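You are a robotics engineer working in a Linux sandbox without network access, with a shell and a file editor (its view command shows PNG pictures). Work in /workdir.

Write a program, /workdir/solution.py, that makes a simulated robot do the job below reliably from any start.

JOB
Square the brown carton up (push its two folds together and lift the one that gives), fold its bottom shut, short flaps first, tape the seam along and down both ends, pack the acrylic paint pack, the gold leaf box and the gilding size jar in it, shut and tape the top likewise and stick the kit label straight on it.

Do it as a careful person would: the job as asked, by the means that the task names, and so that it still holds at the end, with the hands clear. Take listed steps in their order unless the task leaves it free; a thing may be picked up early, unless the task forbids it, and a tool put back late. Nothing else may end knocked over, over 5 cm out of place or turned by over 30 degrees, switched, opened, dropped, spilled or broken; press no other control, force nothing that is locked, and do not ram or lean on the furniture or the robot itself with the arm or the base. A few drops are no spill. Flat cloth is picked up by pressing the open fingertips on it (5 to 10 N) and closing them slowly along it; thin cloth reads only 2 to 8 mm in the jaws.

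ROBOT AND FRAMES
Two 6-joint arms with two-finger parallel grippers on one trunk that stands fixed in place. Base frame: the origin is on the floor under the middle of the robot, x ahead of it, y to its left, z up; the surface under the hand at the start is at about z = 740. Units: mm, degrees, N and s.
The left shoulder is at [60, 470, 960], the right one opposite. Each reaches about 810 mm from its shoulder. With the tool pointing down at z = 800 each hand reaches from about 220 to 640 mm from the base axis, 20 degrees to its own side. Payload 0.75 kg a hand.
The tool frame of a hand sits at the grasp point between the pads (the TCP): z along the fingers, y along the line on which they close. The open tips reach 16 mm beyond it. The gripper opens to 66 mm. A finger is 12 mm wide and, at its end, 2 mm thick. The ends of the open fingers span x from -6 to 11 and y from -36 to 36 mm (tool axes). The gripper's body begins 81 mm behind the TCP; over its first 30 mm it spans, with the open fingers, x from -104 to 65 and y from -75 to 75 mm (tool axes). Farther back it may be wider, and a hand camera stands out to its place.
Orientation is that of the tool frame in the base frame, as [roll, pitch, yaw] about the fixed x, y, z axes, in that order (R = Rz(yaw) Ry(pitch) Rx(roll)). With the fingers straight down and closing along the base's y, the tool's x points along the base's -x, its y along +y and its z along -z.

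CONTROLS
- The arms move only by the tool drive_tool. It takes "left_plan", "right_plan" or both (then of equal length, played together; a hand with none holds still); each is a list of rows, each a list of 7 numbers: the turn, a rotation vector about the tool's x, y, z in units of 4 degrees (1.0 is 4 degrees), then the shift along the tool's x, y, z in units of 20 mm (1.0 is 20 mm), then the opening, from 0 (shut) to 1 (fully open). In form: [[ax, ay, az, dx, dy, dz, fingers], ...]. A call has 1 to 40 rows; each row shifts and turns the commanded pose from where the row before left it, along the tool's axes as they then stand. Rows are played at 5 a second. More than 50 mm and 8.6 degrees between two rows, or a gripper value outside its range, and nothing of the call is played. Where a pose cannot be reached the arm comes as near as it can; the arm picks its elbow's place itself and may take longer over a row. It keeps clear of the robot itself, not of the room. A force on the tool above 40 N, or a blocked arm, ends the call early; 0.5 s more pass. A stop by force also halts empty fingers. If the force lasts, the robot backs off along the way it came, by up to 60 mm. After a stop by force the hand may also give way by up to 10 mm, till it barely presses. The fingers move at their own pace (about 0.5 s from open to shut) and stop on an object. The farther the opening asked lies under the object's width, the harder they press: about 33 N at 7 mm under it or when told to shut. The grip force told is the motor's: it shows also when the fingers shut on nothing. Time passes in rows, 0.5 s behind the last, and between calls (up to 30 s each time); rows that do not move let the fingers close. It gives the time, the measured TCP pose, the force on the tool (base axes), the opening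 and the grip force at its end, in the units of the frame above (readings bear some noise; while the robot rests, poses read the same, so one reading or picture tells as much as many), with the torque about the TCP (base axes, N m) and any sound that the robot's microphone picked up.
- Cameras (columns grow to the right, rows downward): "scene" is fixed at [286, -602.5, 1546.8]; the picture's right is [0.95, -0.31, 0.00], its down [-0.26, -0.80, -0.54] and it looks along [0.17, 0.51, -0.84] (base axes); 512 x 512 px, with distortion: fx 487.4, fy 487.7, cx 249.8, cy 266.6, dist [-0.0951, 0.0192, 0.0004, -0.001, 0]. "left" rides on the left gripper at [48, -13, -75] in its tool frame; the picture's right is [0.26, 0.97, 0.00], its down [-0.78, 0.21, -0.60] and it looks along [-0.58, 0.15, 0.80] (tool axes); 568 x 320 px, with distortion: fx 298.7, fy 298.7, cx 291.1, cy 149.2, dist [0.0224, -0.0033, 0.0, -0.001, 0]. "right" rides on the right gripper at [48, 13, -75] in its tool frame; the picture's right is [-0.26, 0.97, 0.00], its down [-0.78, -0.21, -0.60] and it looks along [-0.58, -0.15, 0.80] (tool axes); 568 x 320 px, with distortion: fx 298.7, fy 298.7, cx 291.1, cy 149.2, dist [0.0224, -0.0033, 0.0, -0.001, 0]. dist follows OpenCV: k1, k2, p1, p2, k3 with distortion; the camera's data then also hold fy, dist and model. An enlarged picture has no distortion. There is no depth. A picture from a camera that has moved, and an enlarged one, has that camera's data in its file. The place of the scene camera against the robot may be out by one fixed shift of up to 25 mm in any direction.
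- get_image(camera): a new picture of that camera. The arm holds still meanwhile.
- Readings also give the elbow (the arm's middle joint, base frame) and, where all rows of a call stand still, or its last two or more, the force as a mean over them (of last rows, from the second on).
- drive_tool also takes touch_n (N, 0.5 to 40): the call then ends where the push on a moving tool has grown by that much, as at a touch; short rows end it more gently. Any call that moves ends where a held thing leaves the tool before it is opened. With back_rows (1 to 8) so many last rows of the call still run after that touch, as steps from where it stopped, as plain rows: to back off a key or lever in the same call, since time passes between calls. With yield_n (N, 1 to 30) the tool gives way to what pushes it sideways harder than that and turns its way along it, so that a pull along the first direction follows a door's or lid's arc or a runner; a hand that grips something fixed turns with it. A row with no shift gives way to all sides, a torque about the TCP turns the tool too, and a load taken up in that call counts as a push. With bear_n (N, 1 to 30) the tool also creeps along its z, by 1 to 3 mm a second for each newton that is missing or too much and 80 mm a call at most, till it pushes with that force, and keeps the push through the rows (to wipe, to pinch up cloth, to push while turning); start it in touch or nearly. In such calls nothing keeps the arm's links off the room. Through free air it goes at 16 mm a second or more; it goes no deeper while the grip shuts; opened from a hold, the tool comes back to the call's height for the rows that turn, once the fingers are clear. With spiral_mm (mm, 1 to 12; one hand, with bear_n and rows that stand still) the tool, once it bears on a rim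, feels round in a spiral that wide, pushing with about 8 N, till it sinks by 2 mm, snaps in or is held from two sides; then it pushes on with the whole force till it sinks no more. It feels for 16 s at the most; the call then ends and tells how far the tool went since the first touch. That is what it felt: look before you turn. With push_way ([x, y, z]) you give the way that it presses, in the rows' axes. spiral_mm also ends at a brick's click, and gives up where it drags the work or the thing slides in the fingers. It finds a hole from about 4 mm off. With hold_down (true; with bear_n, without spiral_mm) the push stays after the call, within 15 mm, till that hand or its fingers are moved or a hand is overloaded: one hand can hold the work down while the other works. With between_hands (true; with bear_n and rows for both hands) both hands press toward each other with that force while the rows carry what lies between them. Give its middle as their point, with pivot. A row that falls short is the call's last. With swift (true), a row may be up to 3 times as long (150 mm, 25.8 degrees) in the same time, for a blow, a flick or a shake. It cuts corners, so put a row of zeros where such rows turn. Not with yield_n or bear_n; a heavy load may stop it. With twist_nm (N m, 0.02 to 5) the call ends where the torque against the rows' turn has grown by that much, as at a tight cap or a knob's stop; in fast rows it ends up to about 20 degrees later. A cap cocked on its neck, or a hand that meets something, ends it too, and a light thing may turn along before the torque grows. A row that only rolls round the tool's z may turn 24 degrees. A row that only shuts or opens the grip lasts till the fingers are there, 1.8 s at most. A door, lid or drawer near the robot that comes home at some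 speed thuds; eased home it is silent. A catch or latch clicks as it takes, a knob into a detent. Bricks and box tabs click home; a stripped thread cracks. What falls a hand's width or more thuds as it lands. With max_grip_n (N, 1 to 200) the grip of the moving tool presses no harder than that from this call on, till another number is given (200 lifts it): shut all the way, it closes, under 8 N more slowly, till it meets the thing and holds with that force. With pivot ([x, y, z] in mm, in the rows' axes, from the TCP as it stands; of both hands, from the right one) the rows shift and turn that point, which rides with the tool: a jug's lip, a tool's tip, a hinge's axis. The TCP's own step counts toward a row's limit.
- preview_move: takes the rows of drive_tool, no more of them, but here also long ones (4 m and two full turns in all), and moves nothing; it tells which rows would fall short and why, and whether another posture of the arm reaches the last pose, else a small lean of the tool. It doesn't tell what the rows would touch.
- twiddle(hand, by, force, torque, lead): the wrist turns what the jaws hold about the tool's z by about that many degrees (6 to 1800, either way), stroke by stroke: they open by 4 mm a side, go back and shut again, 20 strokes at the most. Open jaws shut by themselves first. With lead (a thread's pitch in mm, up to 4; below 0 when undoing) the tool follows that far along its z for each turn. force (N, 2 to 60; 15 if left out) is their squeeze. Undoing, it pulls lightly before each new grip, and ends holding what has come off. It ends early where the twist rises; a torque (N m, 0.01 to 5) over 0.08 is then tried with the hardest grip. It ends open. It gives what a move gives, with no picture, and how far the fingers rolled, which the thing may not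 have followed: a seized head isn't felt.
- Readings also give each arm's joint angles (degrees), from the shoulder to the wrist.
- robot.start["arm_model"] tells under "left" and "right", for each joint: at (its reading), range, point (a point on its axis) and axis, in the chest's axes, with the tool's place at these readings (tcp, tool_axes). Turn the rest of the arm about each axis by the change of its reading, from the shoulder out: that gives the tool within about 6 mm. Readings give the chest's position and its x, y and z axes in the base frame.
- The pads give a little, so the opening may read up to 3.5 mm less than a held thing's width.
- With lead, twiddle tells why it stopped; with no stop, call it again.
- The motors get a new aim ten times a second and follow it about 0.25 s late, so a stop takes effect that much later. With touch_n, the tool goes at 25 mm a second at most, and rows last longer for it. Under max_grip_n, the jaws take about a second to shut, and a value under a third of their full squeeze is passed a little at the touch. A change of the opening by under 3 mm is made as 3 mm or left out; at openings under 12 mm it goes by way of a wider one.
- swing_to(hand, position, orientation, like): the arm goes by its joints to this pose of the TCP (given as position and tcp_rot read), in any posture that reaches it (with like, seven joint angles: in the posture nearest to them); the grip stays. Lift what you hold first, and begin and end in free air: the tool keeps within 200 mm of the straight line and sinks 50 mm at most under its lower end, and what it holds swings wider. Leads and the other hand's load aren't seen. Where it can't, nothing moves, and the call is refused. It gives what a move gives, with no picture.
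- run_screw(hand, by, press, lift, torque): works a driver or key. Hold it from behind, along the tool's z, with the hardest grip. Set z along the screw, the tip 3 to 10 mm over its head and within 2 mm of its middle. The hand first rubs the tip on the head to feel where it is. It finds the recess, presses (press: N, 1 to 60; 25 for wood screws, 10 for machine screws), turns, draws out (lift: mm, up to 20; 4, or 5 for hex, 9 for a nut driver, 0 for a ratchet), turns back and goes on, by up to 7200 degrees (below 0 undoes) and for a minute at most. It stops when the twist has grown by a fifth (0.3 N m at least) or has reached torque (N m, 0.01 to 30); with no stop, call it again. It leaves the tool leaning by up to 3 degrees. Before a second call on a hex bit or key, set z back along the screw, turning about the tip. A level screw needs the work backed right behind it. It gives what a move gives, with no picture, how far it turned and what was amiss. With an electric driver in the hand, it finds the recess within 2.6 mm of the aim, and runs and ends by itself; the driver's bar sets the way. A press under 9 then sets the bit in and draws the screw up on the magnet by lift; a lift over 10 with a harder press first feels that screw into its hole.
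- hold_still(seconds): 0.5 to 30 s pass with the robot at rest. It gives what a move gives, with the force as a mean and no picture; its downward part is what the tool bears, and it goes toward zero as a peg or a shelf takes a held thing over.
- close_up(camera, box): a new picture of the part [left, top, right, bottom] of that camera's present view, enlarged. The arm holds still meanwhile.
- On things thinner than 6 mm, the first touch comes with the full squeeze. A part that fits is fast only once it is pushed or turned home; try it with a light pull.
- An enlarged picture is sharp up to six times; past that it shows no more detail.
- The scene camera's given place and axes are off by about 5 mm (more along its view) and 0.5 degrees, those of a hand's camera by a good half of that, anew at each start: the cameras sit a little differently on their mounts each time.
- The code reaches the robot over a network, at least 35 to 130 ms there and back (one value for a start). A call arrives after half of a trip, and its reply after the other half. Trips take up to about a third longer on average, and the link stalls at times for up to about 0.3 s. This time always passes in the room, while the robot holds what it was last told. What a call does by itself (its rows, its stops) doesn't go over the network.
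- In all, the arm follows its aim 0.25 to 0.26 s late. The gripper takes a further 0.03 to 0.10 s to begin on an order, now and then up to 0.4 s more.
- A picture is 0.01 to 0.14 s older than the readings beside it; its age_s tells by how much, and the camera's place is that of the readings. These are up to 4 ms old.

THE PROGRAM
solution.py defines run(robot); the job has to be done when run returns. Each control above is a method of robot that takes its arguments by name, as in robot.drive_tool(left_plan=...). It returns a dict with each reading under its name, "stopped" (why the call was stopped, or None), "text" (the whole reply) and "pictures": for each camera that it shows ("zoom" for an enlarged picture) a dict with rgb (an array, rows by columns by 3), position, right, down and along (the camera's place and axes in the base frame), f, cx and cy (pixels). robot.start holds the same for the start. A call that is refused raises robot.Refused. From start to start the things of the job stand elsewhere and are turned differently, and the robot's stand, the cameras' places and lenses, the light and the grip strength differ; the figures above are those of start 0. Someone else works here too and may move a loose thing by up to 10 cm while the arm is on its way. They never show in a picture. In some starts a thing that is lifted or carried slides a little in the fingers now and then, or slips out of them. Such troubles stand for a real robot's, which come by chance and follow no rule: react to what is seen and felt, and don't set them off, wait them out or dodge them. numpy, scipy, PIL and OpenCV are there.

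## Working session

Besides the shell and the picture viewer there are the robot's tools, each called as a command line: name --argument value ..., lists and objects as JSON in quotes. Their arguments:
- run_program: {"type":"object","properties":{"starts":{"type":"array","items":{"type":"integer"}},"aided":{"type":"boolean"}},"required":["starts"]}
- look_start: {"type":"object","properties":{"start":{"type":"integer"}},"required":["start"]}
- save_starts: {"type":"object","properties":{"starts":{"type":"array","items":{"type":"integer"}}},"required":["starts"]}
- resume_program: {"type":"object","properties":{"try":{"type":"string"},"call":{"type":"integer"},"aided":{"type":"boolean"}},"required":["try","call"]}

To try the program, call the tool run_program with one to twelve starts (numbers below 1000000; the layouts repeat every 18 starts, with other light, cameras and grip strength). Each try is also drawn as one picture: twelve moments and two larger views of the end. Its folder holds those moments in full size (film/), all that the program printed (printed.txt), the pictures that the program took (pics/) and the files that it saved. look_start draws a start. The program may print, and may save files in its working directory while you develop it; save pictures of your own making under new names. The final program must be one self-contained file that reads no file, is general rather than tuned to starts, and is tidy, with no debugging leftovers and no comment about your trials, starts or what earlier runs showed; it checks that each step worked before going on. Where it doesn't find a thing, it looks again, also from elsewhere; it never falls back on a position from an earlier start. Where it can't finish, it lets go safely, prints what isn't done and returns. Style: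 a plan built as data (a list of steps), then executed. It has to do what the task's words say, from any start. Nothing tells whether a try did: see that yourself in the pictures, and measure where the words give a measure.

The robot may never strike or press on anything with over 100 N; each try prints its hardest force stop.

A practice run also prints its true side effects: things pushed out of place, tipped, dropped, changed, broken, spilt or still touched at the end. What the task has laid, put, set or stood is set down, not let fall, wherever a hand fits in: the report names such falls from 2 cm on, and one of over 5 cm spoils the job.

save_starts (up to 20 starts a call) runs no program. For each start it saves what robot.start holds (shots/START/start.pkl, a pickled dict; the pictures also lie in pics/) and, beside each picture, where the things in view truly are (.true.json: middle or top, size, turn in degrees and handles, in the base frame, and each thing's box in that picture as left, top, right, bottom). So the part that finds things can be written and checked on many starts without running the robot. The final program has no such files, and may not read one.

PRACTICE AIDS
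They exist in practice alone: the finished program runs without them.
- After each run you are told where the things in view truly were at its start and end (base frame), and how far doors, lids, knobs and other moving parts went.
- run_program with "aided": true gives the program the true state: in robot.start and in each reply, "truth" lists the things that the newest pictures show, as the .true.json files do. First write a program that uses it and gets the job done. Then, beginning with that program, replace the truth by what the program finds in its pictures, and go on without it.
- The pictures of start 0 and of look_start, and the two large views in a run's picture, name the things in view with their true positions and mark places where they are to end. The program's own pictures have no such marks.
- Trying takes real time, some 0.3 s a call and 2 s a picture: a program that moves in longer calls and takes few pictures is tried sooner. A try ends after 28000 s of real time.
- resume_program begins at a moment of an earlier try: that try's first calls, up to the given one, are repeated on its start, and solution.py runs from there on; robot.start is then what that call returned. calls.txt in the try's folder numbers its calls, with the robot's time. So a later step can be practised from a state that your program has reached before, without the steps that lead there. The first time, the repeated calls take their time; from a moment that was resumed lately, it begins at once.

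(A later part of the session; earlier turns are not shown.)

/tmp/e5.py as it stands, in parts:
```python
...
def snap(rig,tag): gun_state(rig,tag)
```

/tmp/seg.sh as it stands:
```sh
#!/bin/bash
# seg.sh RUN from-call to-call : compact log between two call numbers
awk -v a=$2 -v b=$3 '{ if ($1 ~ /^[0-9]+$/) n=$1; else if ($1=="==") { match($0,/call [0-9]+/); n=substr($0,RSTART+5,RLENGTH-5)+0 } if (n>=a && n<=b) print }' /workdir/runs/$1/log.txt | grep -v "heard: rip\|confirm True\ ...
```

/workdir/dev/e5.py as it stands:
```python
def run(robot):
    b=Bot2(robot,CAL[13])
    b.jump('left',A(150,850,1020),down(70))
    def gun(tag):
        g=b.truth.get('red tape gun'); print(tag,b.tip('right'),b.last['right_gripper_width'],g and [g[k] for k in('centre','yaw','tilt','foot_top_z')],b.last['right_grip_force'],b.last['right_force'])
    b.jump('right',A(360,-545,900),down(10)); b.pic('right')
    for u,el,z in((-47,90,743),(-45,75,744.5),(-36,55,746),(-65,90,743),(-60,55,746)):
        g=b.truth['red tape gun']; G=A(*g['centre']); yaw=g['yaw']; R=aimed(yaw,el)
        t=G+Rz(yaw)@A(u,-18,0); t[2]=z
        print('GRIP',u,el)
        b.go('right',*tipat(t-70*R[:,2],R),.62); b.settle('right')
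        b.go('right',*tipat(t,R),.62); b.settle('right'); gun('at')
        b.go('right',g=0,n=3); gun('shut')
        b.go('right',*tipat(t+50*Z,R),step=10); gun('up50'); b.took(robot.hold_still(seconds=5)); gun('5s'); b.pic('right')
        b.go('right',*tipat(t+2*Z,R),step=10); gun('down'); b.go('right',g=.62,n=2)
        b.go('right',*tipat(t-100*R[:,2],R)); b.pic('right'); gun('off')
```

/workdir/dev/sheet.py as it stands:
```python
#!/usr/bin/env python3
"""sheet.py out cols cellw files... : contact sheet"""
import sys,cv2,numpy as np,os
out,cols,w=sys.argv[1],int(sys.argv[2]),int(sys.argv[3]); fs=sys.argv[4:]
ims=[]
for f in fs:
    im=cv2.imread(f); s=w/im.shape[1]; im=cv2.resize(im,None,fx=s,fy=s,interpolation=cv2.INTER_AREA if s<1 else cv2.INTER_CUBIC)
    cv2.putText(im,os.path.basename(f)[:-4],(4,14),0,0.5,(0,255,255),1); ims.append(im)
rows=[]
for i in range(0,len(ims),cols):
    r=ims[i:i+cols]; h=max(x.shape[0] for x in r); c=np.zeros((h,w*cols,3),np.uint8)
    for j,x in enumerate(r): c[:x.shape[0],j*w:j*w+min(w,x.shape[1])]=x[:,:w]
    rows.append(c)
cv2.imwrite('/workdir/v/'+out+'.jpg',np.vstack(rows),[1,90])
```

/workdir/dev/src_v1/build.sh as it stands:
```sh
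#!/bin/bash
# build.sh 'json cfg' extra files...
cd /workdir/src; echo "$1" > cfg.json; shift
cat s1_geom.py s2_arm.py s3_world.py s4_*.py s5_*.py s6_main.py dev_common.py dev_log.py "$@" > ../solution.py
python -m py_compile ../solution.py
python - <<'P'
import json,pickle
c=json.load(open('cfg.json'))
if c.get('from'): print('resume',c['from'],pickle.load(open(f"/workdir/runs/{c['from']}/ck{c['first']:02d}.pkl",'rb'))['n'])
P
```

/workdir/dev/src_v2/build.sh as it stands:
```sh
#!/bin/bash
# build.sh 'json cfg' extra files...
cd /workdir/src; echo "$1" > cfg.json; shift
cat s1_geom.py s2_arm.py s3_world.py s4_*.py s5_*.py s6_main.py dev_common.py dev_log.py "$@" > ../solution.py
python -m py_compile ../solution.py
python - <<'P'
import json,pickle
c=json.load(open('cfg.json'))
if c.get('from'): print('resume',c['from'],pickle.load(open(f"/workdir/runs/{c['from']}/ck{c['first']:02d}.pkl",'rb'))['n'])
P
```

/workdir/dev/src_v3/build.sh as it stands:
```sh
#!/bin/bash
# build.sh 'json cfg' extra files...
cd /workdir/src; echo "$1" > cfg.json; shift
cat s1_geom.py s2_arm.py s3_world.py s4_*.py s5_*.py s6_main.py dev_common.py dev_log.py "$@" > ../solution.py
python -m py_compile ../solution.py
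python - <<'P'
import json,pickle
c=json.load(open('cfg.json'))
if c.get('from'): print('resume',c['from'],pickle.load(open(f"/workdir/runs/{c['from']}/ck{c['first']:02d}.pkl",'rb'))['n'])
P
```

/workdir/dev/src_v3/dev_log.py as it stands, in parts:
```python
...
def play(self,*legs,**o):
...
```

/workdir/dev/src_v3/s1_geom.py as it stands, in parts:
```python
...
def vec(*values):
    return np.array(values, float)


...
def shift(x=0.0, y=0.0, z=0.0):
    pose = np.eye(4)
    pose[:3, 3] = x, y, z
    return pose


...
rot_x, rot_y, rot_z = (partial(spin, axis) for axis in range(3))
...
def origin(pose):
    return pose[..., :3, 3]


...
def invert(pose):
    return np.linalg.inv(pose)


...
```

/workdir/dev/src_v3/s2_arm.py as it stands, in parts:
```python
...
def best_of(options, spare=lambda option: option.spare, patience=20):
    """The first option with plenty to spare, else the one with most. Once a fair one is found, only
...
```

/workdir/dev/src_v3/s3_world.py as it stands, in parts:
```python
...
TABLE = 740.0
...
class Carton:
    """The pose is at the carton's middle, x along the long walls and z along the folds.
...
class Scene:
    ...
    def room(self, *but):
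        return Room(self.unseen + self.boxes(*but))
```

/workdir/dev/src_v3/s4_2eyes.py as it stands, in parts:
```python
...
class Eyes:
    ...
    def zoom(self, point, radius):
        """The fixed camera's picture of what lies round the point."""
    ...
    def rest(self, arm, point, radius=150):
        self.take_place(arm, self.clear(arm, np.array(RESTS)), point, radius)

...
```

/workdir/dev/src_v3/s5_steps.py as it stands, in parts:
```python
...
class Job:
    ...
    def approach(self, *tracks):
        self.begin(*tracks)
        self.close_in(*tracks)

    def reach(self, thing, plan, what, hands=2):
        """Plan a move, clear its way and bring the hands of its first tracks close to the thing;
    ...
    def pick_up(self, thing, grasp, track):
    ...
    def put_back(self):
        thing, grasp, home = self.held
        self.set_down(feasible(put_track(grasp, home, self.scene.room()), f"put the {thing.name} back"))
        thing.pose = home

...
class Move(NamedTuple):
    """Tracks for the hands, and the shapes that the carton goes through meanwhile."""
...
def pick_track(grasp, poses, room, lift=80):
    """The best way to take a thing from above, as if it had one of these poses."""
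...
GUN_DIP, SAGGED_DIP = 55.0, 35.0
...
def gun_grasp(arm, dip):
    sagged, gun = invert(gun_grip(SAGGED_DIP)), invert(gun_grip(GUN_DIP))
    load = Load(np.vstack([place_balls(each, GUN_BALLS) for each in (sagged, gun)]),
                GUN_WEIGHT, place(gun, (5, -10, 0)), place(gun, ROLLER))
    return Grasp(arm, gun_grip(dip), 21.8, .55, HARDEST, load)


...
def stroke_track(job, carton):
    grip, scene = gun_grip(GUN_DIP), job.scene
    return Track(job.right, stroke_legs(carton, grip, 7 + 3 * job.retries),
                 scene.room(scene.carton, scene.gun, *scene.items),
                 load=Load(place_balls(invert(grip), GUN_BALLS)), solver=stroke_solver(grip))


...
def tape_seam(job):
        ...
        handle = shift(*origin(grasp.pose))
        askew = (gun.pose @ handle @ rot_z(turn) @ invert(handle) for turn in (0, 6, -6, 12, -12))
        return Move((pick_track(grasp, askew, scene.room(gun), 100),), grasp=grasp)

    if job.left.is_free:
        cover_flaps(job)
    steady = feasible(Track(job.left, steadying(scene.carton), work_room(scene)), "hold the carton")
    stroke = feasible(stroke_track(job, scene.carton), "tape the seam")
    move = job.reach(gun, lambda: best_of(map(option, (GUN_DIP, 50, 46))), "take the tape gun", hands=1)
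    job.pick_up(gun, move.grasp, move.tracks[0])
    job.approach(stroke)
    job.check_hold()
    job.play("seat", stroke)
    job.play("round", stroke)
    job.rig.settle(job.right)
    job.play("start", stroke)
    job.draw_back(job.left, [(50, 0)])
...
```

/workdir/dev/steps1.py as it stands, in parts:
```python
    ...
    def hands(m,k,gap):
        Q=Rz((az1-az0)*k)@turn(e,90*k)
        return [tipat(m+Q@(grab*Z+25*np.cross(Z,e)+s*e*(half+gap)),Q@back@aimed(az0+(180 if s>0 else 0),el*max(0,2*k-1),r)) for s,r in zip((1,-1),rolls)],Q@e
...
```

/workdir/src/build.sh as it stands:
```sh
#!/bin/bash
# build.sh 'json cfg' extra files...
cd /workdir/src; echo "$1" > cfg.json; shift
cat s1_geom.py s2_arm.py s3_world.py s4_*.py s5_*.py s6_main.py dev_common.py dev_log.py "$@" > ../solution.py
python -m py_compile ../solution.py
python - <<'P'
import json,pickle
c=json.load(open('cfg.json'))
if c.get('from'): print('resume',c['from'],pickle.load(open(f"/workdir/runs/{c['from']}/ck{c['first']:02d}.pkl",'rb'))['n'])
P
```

View /workdir/v/a.jpg

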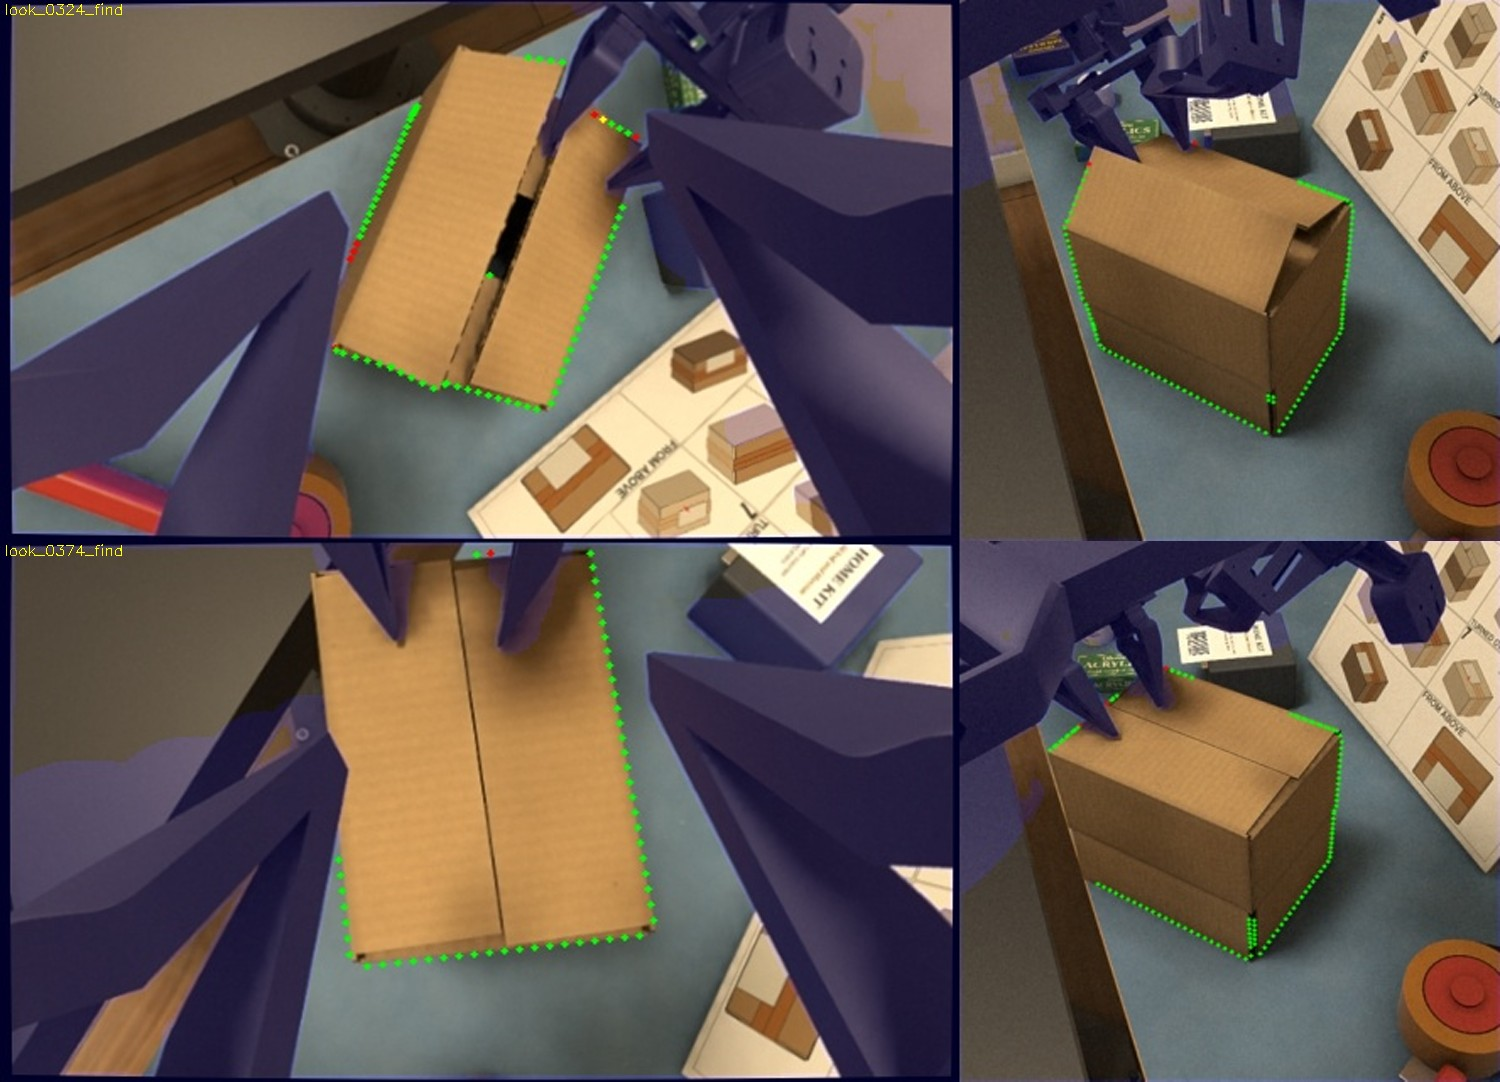

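```bash
cd /workdir; X="^             true" /tmp/seg.sh 088_start60 333 388; echo; X="^             true\| catch \| fold " /tmp/seg.sh 088_start60 491 670
```

```text
== 4 fold the short bottom flaps (call 333, t 854, real 1511)
 348 fold l [312 -97 898] e[-4.3 -5.2 7.6] r2.3 F[ 7 -14 3] w0.0 | r [ 397 -202 893] e[0.2 3.8 2.1] r1.0 F[-3 4 5] w0.0
 350 find None [121/121 d1.2 n1 p3] up [ 369.8 -141.3 866.5] az 124.7 tilt 0 sh 90 fl [ 2 76 4 76] [-1 5 2 -1]
== 5 fold the long bottom flaps (call 353, t 907, real 1557)
 367 press r [ 394 -129 910] e[ 3.4 -1.5 1.9] r0.7 F[3 0 5] w63.5
 370 fold l [307 -91 947] e[ 5.3 -4.8 15.7] r3.5 F[-2 0 4] w3.0
!! Setback at 'fold the long bottom flaps': the jaws have missed a flap
 true up [ 378.3 -141.2 874.2] az 127.0 tilt 6 sh 92 fl [ 0 87 68 91] [0 5 1 0]
 380 find None [236/287 d1.1 n49 p3] up [ 304.6 -116.8 866.5] az 103.1 tilt 0 sh 92 fl [ 5 88 32 88] [-3 6 2 -2]
== 3 stand it bottom up (call 388, t 969, real 1648)

 491 press l [328 -94 927] e[-7.6 -2.3 1.3] r1.1 F[ 2 -7 10] w52.8
 491 find None [181/192 d0.9 n15 p2] up [ 362.2 -139.3 866.5] az 122.3 tilt 0 sh 90 fl [90 90 90 90] [-3 4 2 -1]
== 6 tape the bottom (call 497, t 1222, real 2000)
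 499 confirm False [131/164 d0.7 n1 p3] tape gun [ 476.4 -460.7] 10 err [-0.4 0.6] -0.1
 502 find None [131/163 d0.7 n6 p3] tape gun [ 476.5 -460.7] 10 err [-0.4 0.6] -0.1
 520 lift r [ 447 -485 855] e[-0.8 -0.9 -2.8] r0.1 F[ 1 1 -9] w21.7
 528 seat r [ 352 -300 1062] e[ 0.7 3 -4.8] r0.8 F[-6 0 -6] w21.7
 529 round r [ 472 -289 1048] e[-1.1 2.6 -4.2] r1.0 F[-6 -4 -6] w21.7
 535 start r [ 388 -154 1107] e[ 4.1 -4.4 0.7] r0.6 F[-2 -7 -2] w21.7
 539 press l [379 -56 924] e[ 0.1 1.1 -2.2] r0.5 F[ 3 -3 15] w0.0
 heard: snap
 542 finish r [ 285 19 1059] e[ 0.4 -0.3 -0.6] r1.1 F[-2 17 -2] w22.8
 548 down r [ 450 -483 761] e[2.1 1 2.1] r0.8 F[-5 0 2] w21.7
 551 find None [161/163 d1.0 n1 p2] up [ 361 -134.3 866.5] az 122.0 tilt 0 sh 90 fl [90 90 90 90] [-3 4 1 -1]
!! Setback at 'tape the bottom': the tape does not cover the seam and both ends
 true up [ 361.3 -139.2 866.3] az 121.3 tilt 0 sh 90 fl [90 90 90 90] [ 0 4 0 -0]
 564 find None [233/254 d0.6 n1 p3] up [ 361.2 -134.7 866.5] az 121.8 tilt 0 sh 90 fl [90 90 90 90] [-1 6 1 -1]
== 3 stand it bottom up (call 567, t 1369, real 2185)
 579 take l [302 -41 896] e[-1.1 -0.9 1.3] r0.2 F[-7 10 3] w47.9 | r [ 418 -224 892] e[-1.8 4.8 -2.2] r0.6 F[ 6 -4 -4] w48.6
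 580 move l [303 -55 896] e[-2 0.3 1.4] r0.2 F[-5 8 3] w48.3 | r [ 432 -230 893] e[-3.1 5 -1.9] r0.9 F[-6 -6 3] w48.6
 581 find None [88/95 d1.2 n1 p3] up [ 364.5 -139.3 866.5] az 126.3 tilt 0 sh 88 fl [90 90 90 90] [-1 6 1 -1]
 584 find None [89/97 d0.9 n1 p3] up [ 364.4 -139.3 866.5] az 126.3 tilt 0 sh 88 fl [90 90 90 90] [-1 6 1 -1]
 587 find None [89/97 d0.9 n1 p3] up [ 364.4 -139.3 866.5] az 126.3 tilt 0 sh 88 fl [90 90 90 90] [-1 6 1 -1]
== 6 tape the bottom (call 590, t 1392, real 2217)
 598 press l [326 -85 924] e[-3.9 3.3 -2.4] r1.5 F[-2 3 10] w52.8
 600 confirm False [132/164 d0.8 n1 p3] tape gun [ 479.8 -458 ] 10 err [-1 0.3] -0.4
 603 find None [136/168 d0.8 n6 p3] tape gun [ 479.9 -458 ] 10 err [-0.9 0.3] -0.4
 621 lift r [ 449 -480 852] e[-2.4 1.7 -5.2] r0.8 F[ 1 2 -9] w21.7
 629 seat r [ 365 -301 1062] e[ 0.4 1.1 -5.5] r1.0 F[-7 0 -8] w21.7
 630 round r [ 484 -282 1048] e[-2.3 1.9 -4.5] r1.0 F[-7 -3 -6] w21.7
 636 start r [ 390 -153 1111] e[ 2.9 -4 5.1] r0.8 F[-1 -6 2] w21.7
 644 press l [376 -57 924] e[-0.1 -0.5 -2.2] r0.5 F[-2 3 16] w0.0
 heard: snap
 647 finish r [ 277 8 1060] e[-0.3 -2.2 0.2] r1.0 F[-2 16 -2] w22.4
 heard: thud
 STOP stopped in row 30 (right hand): the held thing left the tool; the commanded pose is now the measured one
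!! Setback at 'tape the bottom': a move was stopped: stopped in row 30 (right hand): the held thing left the tool; the commanded pose is now the measured one
 true up [ 365.2 -146.5 866.2] az 126.1 tilt 0 sh 90 fl [90 90 90 90] [ 0 0 1 -0]
 653 find None [194/257 d0.7 n12 p2] tape gun [ 488.3 -492.8] -2 err [-0.7 0.5] -0.7
 659 find None [115/121 d0.9 n1 p2] up [ 364 -139.8 866.5] az 126.9 tilt 0 sh 88 fl [90 90 90 90] [-1 6 1 -1]
 661 find None [115/121 d0.8 n1 p2] up [ 363.9 -139.8 866.5] az 126.9 tilt 0 sh 88 fl [90 90 90 90] [-1 6 1 -2]
 663 find None [115/121 d0.8 n1 p2] up [ 363.9 -139.8 866.5] az 126.8 tilt 0 sh 88 fl [90 90 90 90] [-1 6 1 -2]
== 6 tape the bottom (call 665, t 1544, real 2414)
```

```bash
cd /workdir; ls runs/088_start60/snap*; grep -n "heard" runs/088_start60/log.txt | awk '{print $1,$2,$3,$4,$5}' | tr '\n' ';' | cut -c1-900; python dev/sheet.py a 3 512 $(ls runs/088_start60/snap* | sed -n '3,8p')
```

```text
runs/088_start60/snap_0150_setback.jpg
runs/088_start60/snap_0262_setback.jpg
runs/088_start60/snap_0378_setback.jpg
runs/088_start60/snap_0562_setback.jpg
runs/088_start60/snap_0651_setback.jpg
runs/088_start60/snap_0791_setback.jpg
runs/088_start60/snap_1106_setback.jpg
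runs/088_start60/snap_1111_setback.jpg
runs/088_start60/snap_1116_setback.jpg
runs/088_start60/snap_1121_setback.jpg
runs/088_start60/snap_1132_setback.jpg
160: heard: rip, rip, rip;161: heard: rip, snap, rip;165: heard: rip, rip, rip;166: heard: rip, rip ;167: heard: snap  ;201: heard: rip, rip, rip,;202: heard: rip  ;206: heard: rip, rip, rip;207: heard: rip, rip ;208: heard: snap  ;210: heard: thud  ;231: heard: rip, rip, rip,;232: heard: rip  ;236: heard: rip, rip, rip;237: heard: rip, rip ;238: heard: rip, rip, snap;353: heard: rip, rip, rip;358: heard: snap  ;
```

View /workdir/v/a.jpg

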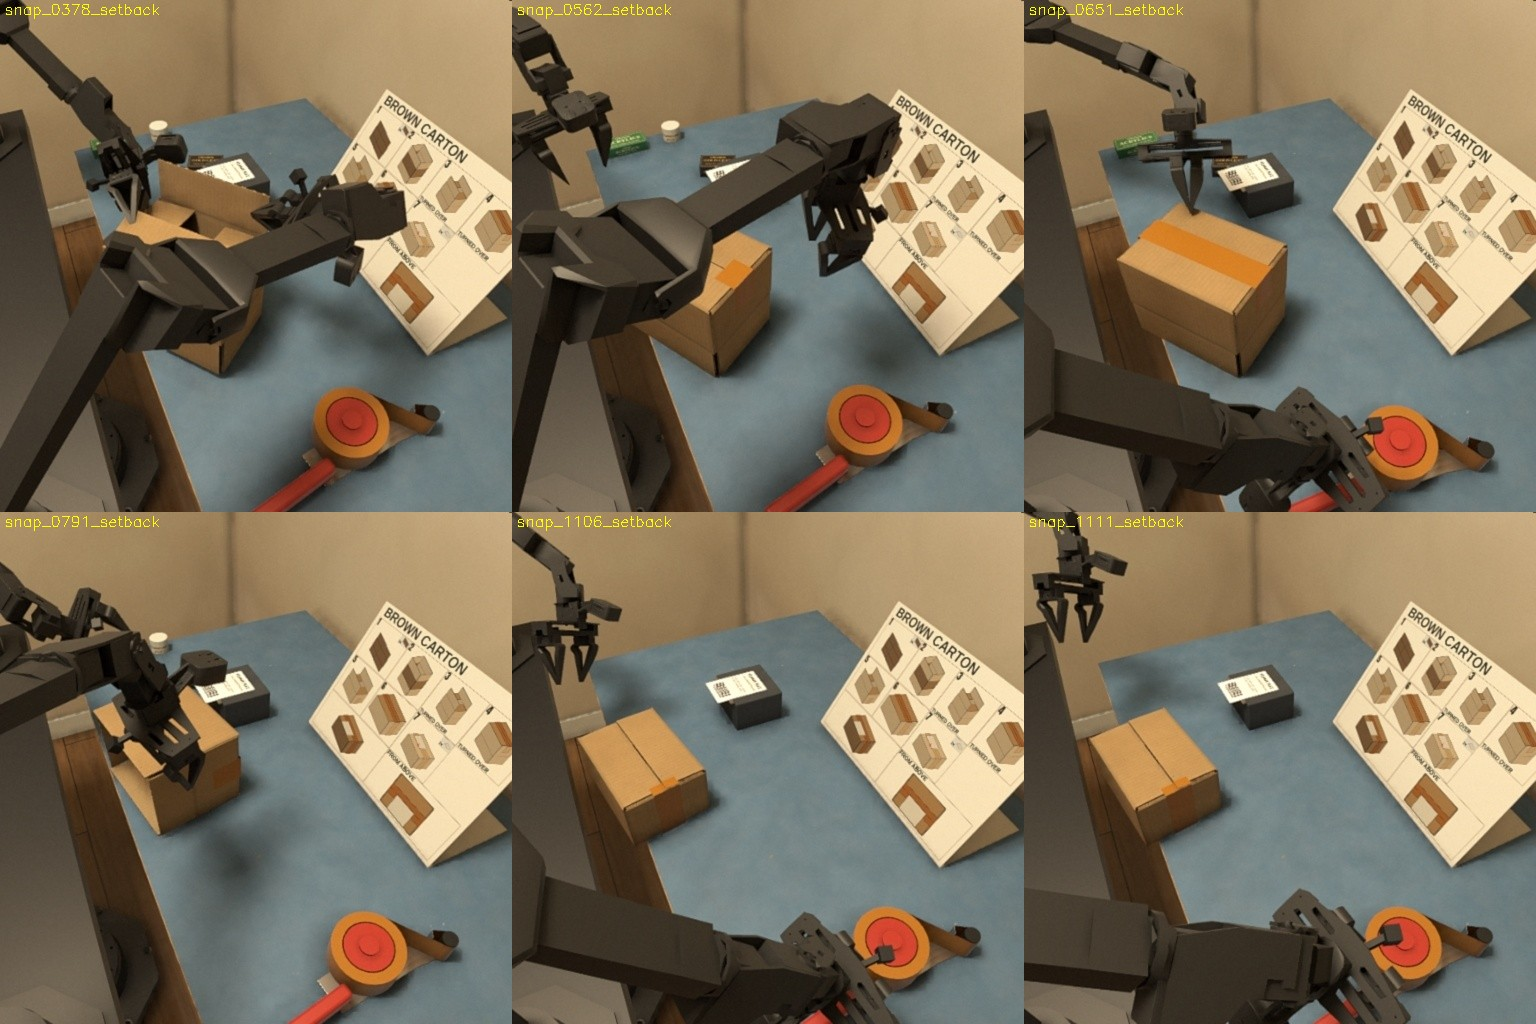

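```bash
cd /workdir; for s in 54 56 58 60; do echo "## $s"; awk '/^== (6|17) /{p=1} /^== (7|18|14|3) /{p=0} p' runs/088_start$s/log.txt | grep " seat \| round \| start \| press \| finish \|heard\|find None.* up \|^==\|!!\|STOP" | sed 's/  */ /g; s/\. / /g; s/\.\]/]/g; s/heard: //; s/rip, /r/g; s/rip/r/g; s/ tilt 0 sh.*//; s/ (call.*//; s/find None//' | cut -c1-75 | awk '{ if ($1 ~ /^[0-9=!S]/) printf "\n%s", $0; else printf " <%s>", $0 }'; echo; done
```

```text
## 54

== 6 tape the bottom
 479 seat r [ 357 -294 1066] e[ 0.2 2.6 -0.7] r0.3 F[-3 1 -4] w21.8
 480 round r [ 477 -285 1051] e[-1 2.9 -1.2] r0.3 F[-8 -3 -7] w21.8 < rrrr> < r>
 486 start r [ 394 -147 1110] e[ 2.6 -2.7 4.2] r1.5 F[-2 -6 2] w21.8
 493 press l [387 -52 924] e[-1.4 -0.3 -2.1] r0.4 F[ 6 -6 14] w0.0 < rrrr> < rr> < snap>
 496 finish r [ 291 25 1058] e[-2.7 -1.1 -1.6] r2.1 F[-2 16 -3] w23.0
 506  [182/191 d0.9 n1 p2] up [ 370 -130.3 866.5] az 123.2
 513  [294/339 d0.8 n14 p3] up [ 370.8 -130.8 866.5] az 123.1
## 56

== 6 tape the bottom
 404 seat r [ 352 -312 1063] e[ 1.6 -2.8 -5 ] r1.1 F[-7 -4 -6] w21.8
 405 round r [ 475 -296 1051] e[ 0.7 -3.6 -1.5] r0.7 F[-8 -2 -6] w21.8 < rrrrr> < r>
 410 start r [ 382 -165 1112] e[10.1 -7.2 5.9] r2.0 F[-2 -5 3] w21.8 < r>
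 418 press l [359 -67 925] e[-1 0.2 -0.9] r0.5 F[ 2 -1 16] w0.0 < rrr> < rr> < rsnap>
 421 finish r [ 269 -5 1062] e[10.2 -5.5 2.4] r2.6 F[-3 14 -2] w24.1
 431  [69/77 d2.5 n14 p2] up [ 352.3 -148.8 866.5] az 128.7
 438  [223/246 d0.7 n1 p3] up [ 352 -148.4 866.5] az 128.1
== 17 tape the top
 821 seat r [ 357 -333 990] e[ 0.4 0.2 -3.3] r0.9 F[-9 -1 -6] w21.8
 822 round r [ 482 -324 978] e[ 1.6 -3.8 0.1] r0.4 F[-9 -2 -4] w21.8 < rrrr> < r>
 828 start r [ 395 -190 1036] e[ 8.9 -6.1 4.8] r1.9 F[-2 -4 6] w21.8 < r>
 835 press l [375 -89 851] e[-0.4 1.3 -0.4] r0.3 F[ 4 -6 15] w0.0 < rrr> < rrr> < r>
 838 finish r [ 299 -28 1007] e[21.8 -9.3 22.1] r5.6 F[0 9 8] w23.7 < r> < snap>
 850  [91/103 d0.8 n14 p2] up [ 362 -170.8 792.2] az 124.8
!! Setback at 'tape the top': the tape does not cover the seam and both end
 861  [223/235 d0.6 n1 p3] up [ 361.8 -171.3 792.2] az 124.5
 864  [224/234 d0.6 n1 p3] up [ 361.7 -171.2 792.2] az 124.4
 867  [221/234 d0.6 n1 p3] up [ 361.5 -171 792.2] az 124.3
== 17 tape the top
 878 press l [ 327 -115 851] e[-0.8 3.4 -0.8] r0.9 F[ 2 -6 6] w53.7
 908 seat r [ 354 -329 989] e[-0 2 -4.8] r0.8 F[-9 -1 -6] w21.8
 909 round r [ 477 -316 974] e[-1.1 2.9 -4.1] r0.8 F[-9 -1 -3] w21.8 < rrrrrr> < r>
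 915 start r [ 387 -181 1039] e[1.9 1.2 7.4] r0.8 F[-2 -5 5] w21.8
 920 press l [376 -87 851] e[-0 1.5 -0.7] r0.4 F[-6 7 17] w0.0 < rr> < rrr> < rsnap>
 923 finish r [277 -21 981] e[-3 -2.7 -4 ] r2.6 F[ 0 13 -6] w23.6
 934  [88/101 d0.9 n14 p2] up [ 360.5 -169.5 792.2] az 125.1
 941  [219/231 d0.6 n1 p3] up [ 360.5 -169.1 792.2] az 124.7
## 58

== 6 tape the bottom
 505 seat r [ 362 -293 1064] e[ 0.8 1 -3 ] r0.5 F[-4 -1 -7] w21.7
 506 round r [ 483 -283 1051] e[-0.4 0.7 -1.2] r0.5 F[-8 -3 -6] w21.7 < rrr> < r>
 512 start r [ 393 -144 1110] e[ 0.7 -1.1 4.2] r0.5 F[-3 -6 1] w21.8
 520 press l [386 -50 925] e[-0.1 0.9 -1.5] r0.7 F[-6 4 14] w0.0 < rrr> < rr> < snap>
 523 finish r [ 289 24 1061] e[-1.6 -1 1.1] r0.8 F[-2 16 -2] w22.8
 534  [111/115 d0.8 n1 p2] up [ 370.2 -127.2 866.5] az 122.6
 540  [216/222 d0.7 n1 p3] up [ 368.9 -127.9 866.5] az 122.1
== 17 tape the top
 946 seat r [ 354 -318 990] e[ 0.9 -1.9 -4 ] r0.8 F[-7 1 -5] w21.7
 947 round r [ 478 -309 974] e[ 1.5 -5.1 -3.8] r0.8 F[-6 -2 -2] w21.7 < rrsnap, r> < r>
 953 start r [ 386 -169 1030] e[ 2.8 -2.2 -1.2] r0.4 F[-3 -6 -1] w21.7
 961 press l [374 -73 850] e[ 0.2 0.8 -1.3] r0.2 F[-4 4 14] w0.0 < rrrr> < r> < snap>
 964 finish r [278 -2 986] e[ 1.8 -1.3 1.1] r0.9 F[-2 12 -3] w22.1
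 STOP stopped in row 5 (right hand): the force on the tool passed its limit
!! Setback at 'tape the top': a move was stopped: stopped in row 5 (right h
 STOP stopped in row 1 (right hand): the force on the tool passed its limit
 976  [94/101 d1.3 n1 p2] up [ 361.9 -155.5 792.2] az 123.7
 978  [94/101 d1.3 n1 p2] up [ 361.7 -155.4 792.2] az 123.7
 980  [94/101 d1.3 n1 p2] up [ 361.7 -155.3 792.2] az 123.7
== 17 tape the top
 990 press l [327 -98 850] e[-1.9 4.7 -1.6] r1.5 F[ 2 -2 5] w53.0
## 60

== 6 tape the bottom
 528 seat r [ 352 -300 1062] e[ 0.7 3 -4.8] r0.8 F[-6 0 -6] w21.7
 529 round r [ 472 -289 1048] e[-1.1 2.6 -4.2] r1.0 F[-6 -4 -6] w21.7 < rrr> < rsnap, r>
 535 start r [ 388 -154 1107] e[ 4.1 -4.4 0.7] r0.6 F[-2 -7 -2] w21.7
 539 press l [379 -56 924] e[ 0.1 1.1 -2.2] r0.5 F[ 3 -3 15] w0.0 < rrr> < rr> < snap>
 542 finish r [ 285 19 1059] e[ 0.4 -0.3 -0.6] r1.1 F[-2 17 -2] w22.8
 551  [161/163 d1.0 n1 p2] up [ 361 -134.3 866.5] az 122.0
!! Setback at 'tape the bottom': the tape does not cover the seam and both 
 564  [233/254 d0.6 n1 p3] up [ 361.2 -134.7 866.5] az 121.8
== 6 tape the bottom
 598 press l [326 -85 924] e[-3.9 3.3 -2.4] r1.5 F[-2 3 10] w52.8
 629 seat r [ 365 -301 1062] e[ 0.4 1.1 -5.5] r1.0 F[-7 0 -8] w21.7
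 630 round r [ 484 -282 1048] e[-2.3 1.9 -4.5] r1.0 F[-7 -3 -6] w21.7 < rrrrr> < r>
 636 start r [ 390 -153 1111] e[ 2.9 -4 5.1] r0.8 F[-1 -6 2] w21.7
 644 press l [376 -57 924] e[-0.1 -0.5 -2.2] r0.5 F[-2 3 16] w0.0 < rrr> < rr> < snap>
 647 finish r [ 277 8 1060] e[-0.3 -2.2 0.2] r1.0 F[-2 16 -2] w22.4 < thud>
 STOP stopped in row 30 (right hand): the held thing left the tool; the com
!! Setback at 'tape the bottom': a move was stopped: stopped in row 30 (rig
 659  [115/121 d0.9 n1 p2] up [ 364 -139.8 866.5] az 126.9
 661  [115/121 d0.8 n1 p2] up [ 363.9 -139.8 866.5] az 126.9
 663  [115/121 d0.8 n1 p2] up [ 363.9 -139.8 866.5] az 126.8
== 6 tape the bottom
 673 press l [323 -87 924] e[-5.7 1.5 -2.3] r1.1 F[ 0 -2 8] w53.6
 691 seat r [ 366 -301 1064] e[ 0.4 1 -2.7] r0.5 F[-8 1 -6] w21.7
 692 round r [ 486 -285 1050] e[-0.5 -2.1 -2.5] r0.3 F[-7 -3 -6] w21.7 < rrrrr> < r>
 695 start r [ 390 -151 1110] e[ 3.2 -2.1 4.2] r0.9 F[-1 -6 0] w21.7
 703 press l [375 -57 924] e[ 1.1 0.1 -2.2] r0.3 F[-1 0 11] w0.0 < rrr> < rr> < rrsnap>
 706 finish r [ 278 6 1057] e[ 0.6 -1.4 -2.2] r2.2 F[-1 16 -2] w23.2
 716  [168/170 d0.8 n1 p2] up [ 365.1 -140.4 866.5] az 126.6
 722  [225/234 d0.7 n1 p3] up [ 365.3 -141.1 866.5] az 126.2
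== 17 tape the top
 1067 seat r [ 347 -319 990] e[-1.6 0.6 -3.9] r0.9 F[-8 0 -6] w21.7
 1068 round r [ 470 -310 977] e[-2.2 0.2 -0.8] r0.5 F[-8 -3 -4] w21.7 < rrr>
 1074 start r [ 401 -199 1024] e[ 19.7 -29 -7.4] r6.4 F[ 2 -15 -1] w28.5
 1082 press l [374 -77 851] e[-0.7 0.1 -1.2] r0.3 F[ 0 0 14] w0.0
 1085 finish r [307 -24 983] e[ 28.3 -21.4 -2.2] r6.4 F[ 3 8 -4] w25.1 < snap>
 1097  [88/91 d1.1 n5 p2] up [304.2 -6.5 792.2] az 101.1
!! Setback at 'tape the top': the tape does not cover the seam and both end
 1108  [138/146 d1.0 n1 p2] up [304.2 -6.6 792.2] az 101.1
```

```bash
cd /workdir/src; cat /tmp/e5.py; cat > /tmp/x3.py <<'E'
def experiment(job):
    scene,gun=job.scene,job.scene.gun
    scene.carton=Carton(shift(370,-145,TABLE+126.5)@rot_z(126),90,np.array([[90.]*4,[0]*4]))
    job.eyes.rest(job.left,vec(370,-145,800))
    def option(dip):
        grasp = gun_grasp(job.right, dip)
        handle = shift(*origin(grasp.pose))
        askew = (gun.pose @ handle @ rot_z(turn) @ invert(handle) for turn in (0, 6, -6, 12, -12))
        return Move((pick_track(grasp, askew, scene.room(gun), 100),), grasp=grasp)
    stroke=stroke_track(job,scene.carton)
    move = job.reach(gun, lambda: best_of(map(option, (GUN_DIP, 50, 46))), "take the tape gun", hands=1)
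    job.pick_up(gun, move.grasp, move.tracks[0])
    def look(tag):
        p=job.eyes.snap(job.eyes.hands[job.right]); cv2.imwrite(f'snap_{NCALL[0]:04d}_{tag}_h.jpg',p.shot['rgb'][...,::-1])
        p=job.eyes.zoom(origin(job.right.pose),250); cv2.imwrite(f'snap_{NCALL[0]:04d}_{tag}_z.jpg',p.shot['rgb'][...,::-1])
    look('lift'); job.approach(stroke); job.play('seat',stroke); job.play('round',stroke); look('round')
    job.play('start',stroke); look('start')
    job.put_back()
E
./build.sh '{"rec":1,"from":"088_start56","first":2,"upto":2}' /tmp/x3.py
```

```text
def gun_state(rig,tag):
    r=rig.call('get_image',camera='scene')
    for t in r['truth']:
        if 'tape gun' in t['name']:
            top=top_of(JOB[0].scene.carton)@shift(z=CARD/2); f=lambda p: place(invert(top),place(GAUGE[0],p))
            c,h=f(t['centre']),f(t['handles'][0]); s=azimuth((c-h)[[0,2]])-np.degrees(math.atan2(17.5,93))
            roller=c[[0,2]]+141*vec(cos(s),sin(s))-50*vec(sin(s),-cos(s))
            s2=azimuth((c-h)[[0,2]])+np.degrees(math.atan2(17.5,93)); roller=c[[0,2]]+141*vec(cos(s2),sin(s2))-50*vec(sin(s2),-cos(s2))
            log('       slant %.0f'%s2,'roller',roller,'across %.0f'%(c[1]+1.5*(c[1]-h[1])))
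JOB=[]
_ji=Job.__init__
def ji(s,r): _ji(s,r); JOB.append(s)
Job.__init__=ji
def snap(rig,tag): gun_state(rig,tag)
resume 088_start56 177
```

resume_program --try "088_start56" --call 177 --aided true

```text
start 56: the program ran to its end; ended at 548 s after 44 calls; force stops 0; side effects: none; picture: runs/092_start56/film.png
truly, at the start (base frame, mm): acrylic paint pack middle [340.0, 203.0, 754.0], turned -18.0 degrees; brown carton inside top [320.0, -102.0, 818.0], turned -73.0 degrees; gold leaf box middle [315.0, 95.0, 756.0], turned 180.0 degrees; gilding size jar middle [337.0, 315.0, 760.0], turned -67.0 degrees; kit label middle [470.0, 132.0, 815.0], turned -104.0 degrees; brown carton left wall middle [355.0, -61.0, 748.0], turned to 2.0 degrees (shut 90.0, open 0.0); brown carton left bottom flap middle [273.0, -85.0, 748.0], turned to 0.0 degrees (shut 90.0, open 0.0); brown carton front bottom flap middle [278.0, -115.0, 742.0], turned to 0.0 degrees (shut 90.0, open 0.0); brown carton left top flap middle [436.0, -37.0, 748.0], turned to 0.0 degrees (shut 90.0, open 0.0); brown carton back wall middle [406.0, -233.0, 751.0], turned to 178.0 degrees (shut 90.0, open 0.0); brown carton front top flap middle [448.0, -64.0, 742.0], turned to 0.0 degrees (shut 90.0, open 0.0); brown carton back bottom flap middle [321.0, -259.0, 751.0], turned to 0.0 degrees (shut 90.0, open 0.0); brown carton right wall middle [415.0, -262.0, 744.0], turned to 2.0 degrees (shut 90.0, open 0.0); brown carton right bottom flap middle [333.0, -286.0, 744.0], turned to -0.0 degrees (shut 90.0, open 0.0); brown carton back top flap middle [491.0, -208.0, 751.0], turned to 0.0 degrees (shut 90.0, open 0.0); label feeder middle [495.0, 126.0, 777.0],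 turned -104.0 degrees
truly, at the end (base frame, mm): acrylic paint pack middle [340.0, 203.0, 754.0], turned -18.0 degrees; brown carton inside top [286.0, -116.0, 818.0], turned -90.0 degrees; gold leaf box middle [286.0, 459.0, 756.0], turned -179.0 degrees; gilding size jar middle [337.0, 315.0, 760.0], turned -67.0 degrees; kit label middle [470.0, 132.0, 815.0], turned -104.0 degrees; red tape gun middle [467.0, -431.0, 769.0], turned 27.0 degrees; brown carton right top flap middle [415.0, -296.0, 744.0], turned to 0.0 degrees (shut 90.0, open 0.0); brown carton back top flap middle [419.0, -266.0, 751.0], turned to 0.0 degrees (shut 90.0, open 0.0); brown carton right wall middle [330.0, -296.0, 744.0], turned to 2.0 degrees (shut 90.0, open 0.0); brown carton back wall middle [330.0, -266.0, 751.0], turned to 178.0 degrees (shut 90.0, open 0.0); brown carton right bottom flap middle [245.0, -296.0, 744.0], turned to 0.0 degrees (shut 90.0, open 0.0); brown carton back bottom flap middle [241.0, -266.0, 751.0], turned to 0.0 degrees (shut 90.0, open 0.0); brown carton front top flap middle [419.0, -116.0, 742.0], turned to 0.0 degrees (shut 90.0, open 0.0); brown carton left top flap middle [415.0, -86.0, 748.0], turned to 0.0 degrees (shut 90.0, open 0.0); brown carton left wall middle [330.0, -86.0, 748.0], turned to 2.0 degrees (shut 90.0, open 0.0); brown carton front bottom flap middle [241.0, -116.0, 742.0], turned to 0.0 degrees (shut 90.0, open 0.0)
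truly, parts that move: brown carton left wall turns from 90 (shut) to 0 (open) degrees: 2 at the start, 2 to 2 on the way, 2 at the end; brown carton left bottom flap turns from 90 (shut) to 0 (open) degrees: 0 at the start, 0 to 0 on the way, 0 at the end; brown carton front bottom flap turns from 90 (shut) to 0 (open) degrees: 0 at the start, 0 to 0 on the way, 0 at the end; brown carton left top flap turns from 90 (shut) to 0 (open) degrees: 0 at the start, 0 to 0 on the way, 0 at the end; brown carton back wall turns from 90 (shut) to 0 (open) degrees: 178 at the start, 178 to 178 on the way, 178 at the end; brown carton front top flap turns from 90 (shut) to 0 (open) degrees: 0 at the start, 0 to 0 on the way, 0 at the end; brown carton back bottom flap turns from 90 (shut) to 0 (open) degrees: 0 at the start, 0 to 0 on the way, 0 at the end; brown carton right wall turns from 90 (shut) to 0 (open) degrees: 2 at the start, 2 to 2 on the way, 2 at the end
```

```bash
cd /workdir; python dev/sheet.py a 3 560 runs/092_start56/snap*_h.jpg runs/092_start56/snap*_z.jpg
```

```text
(no output)
```

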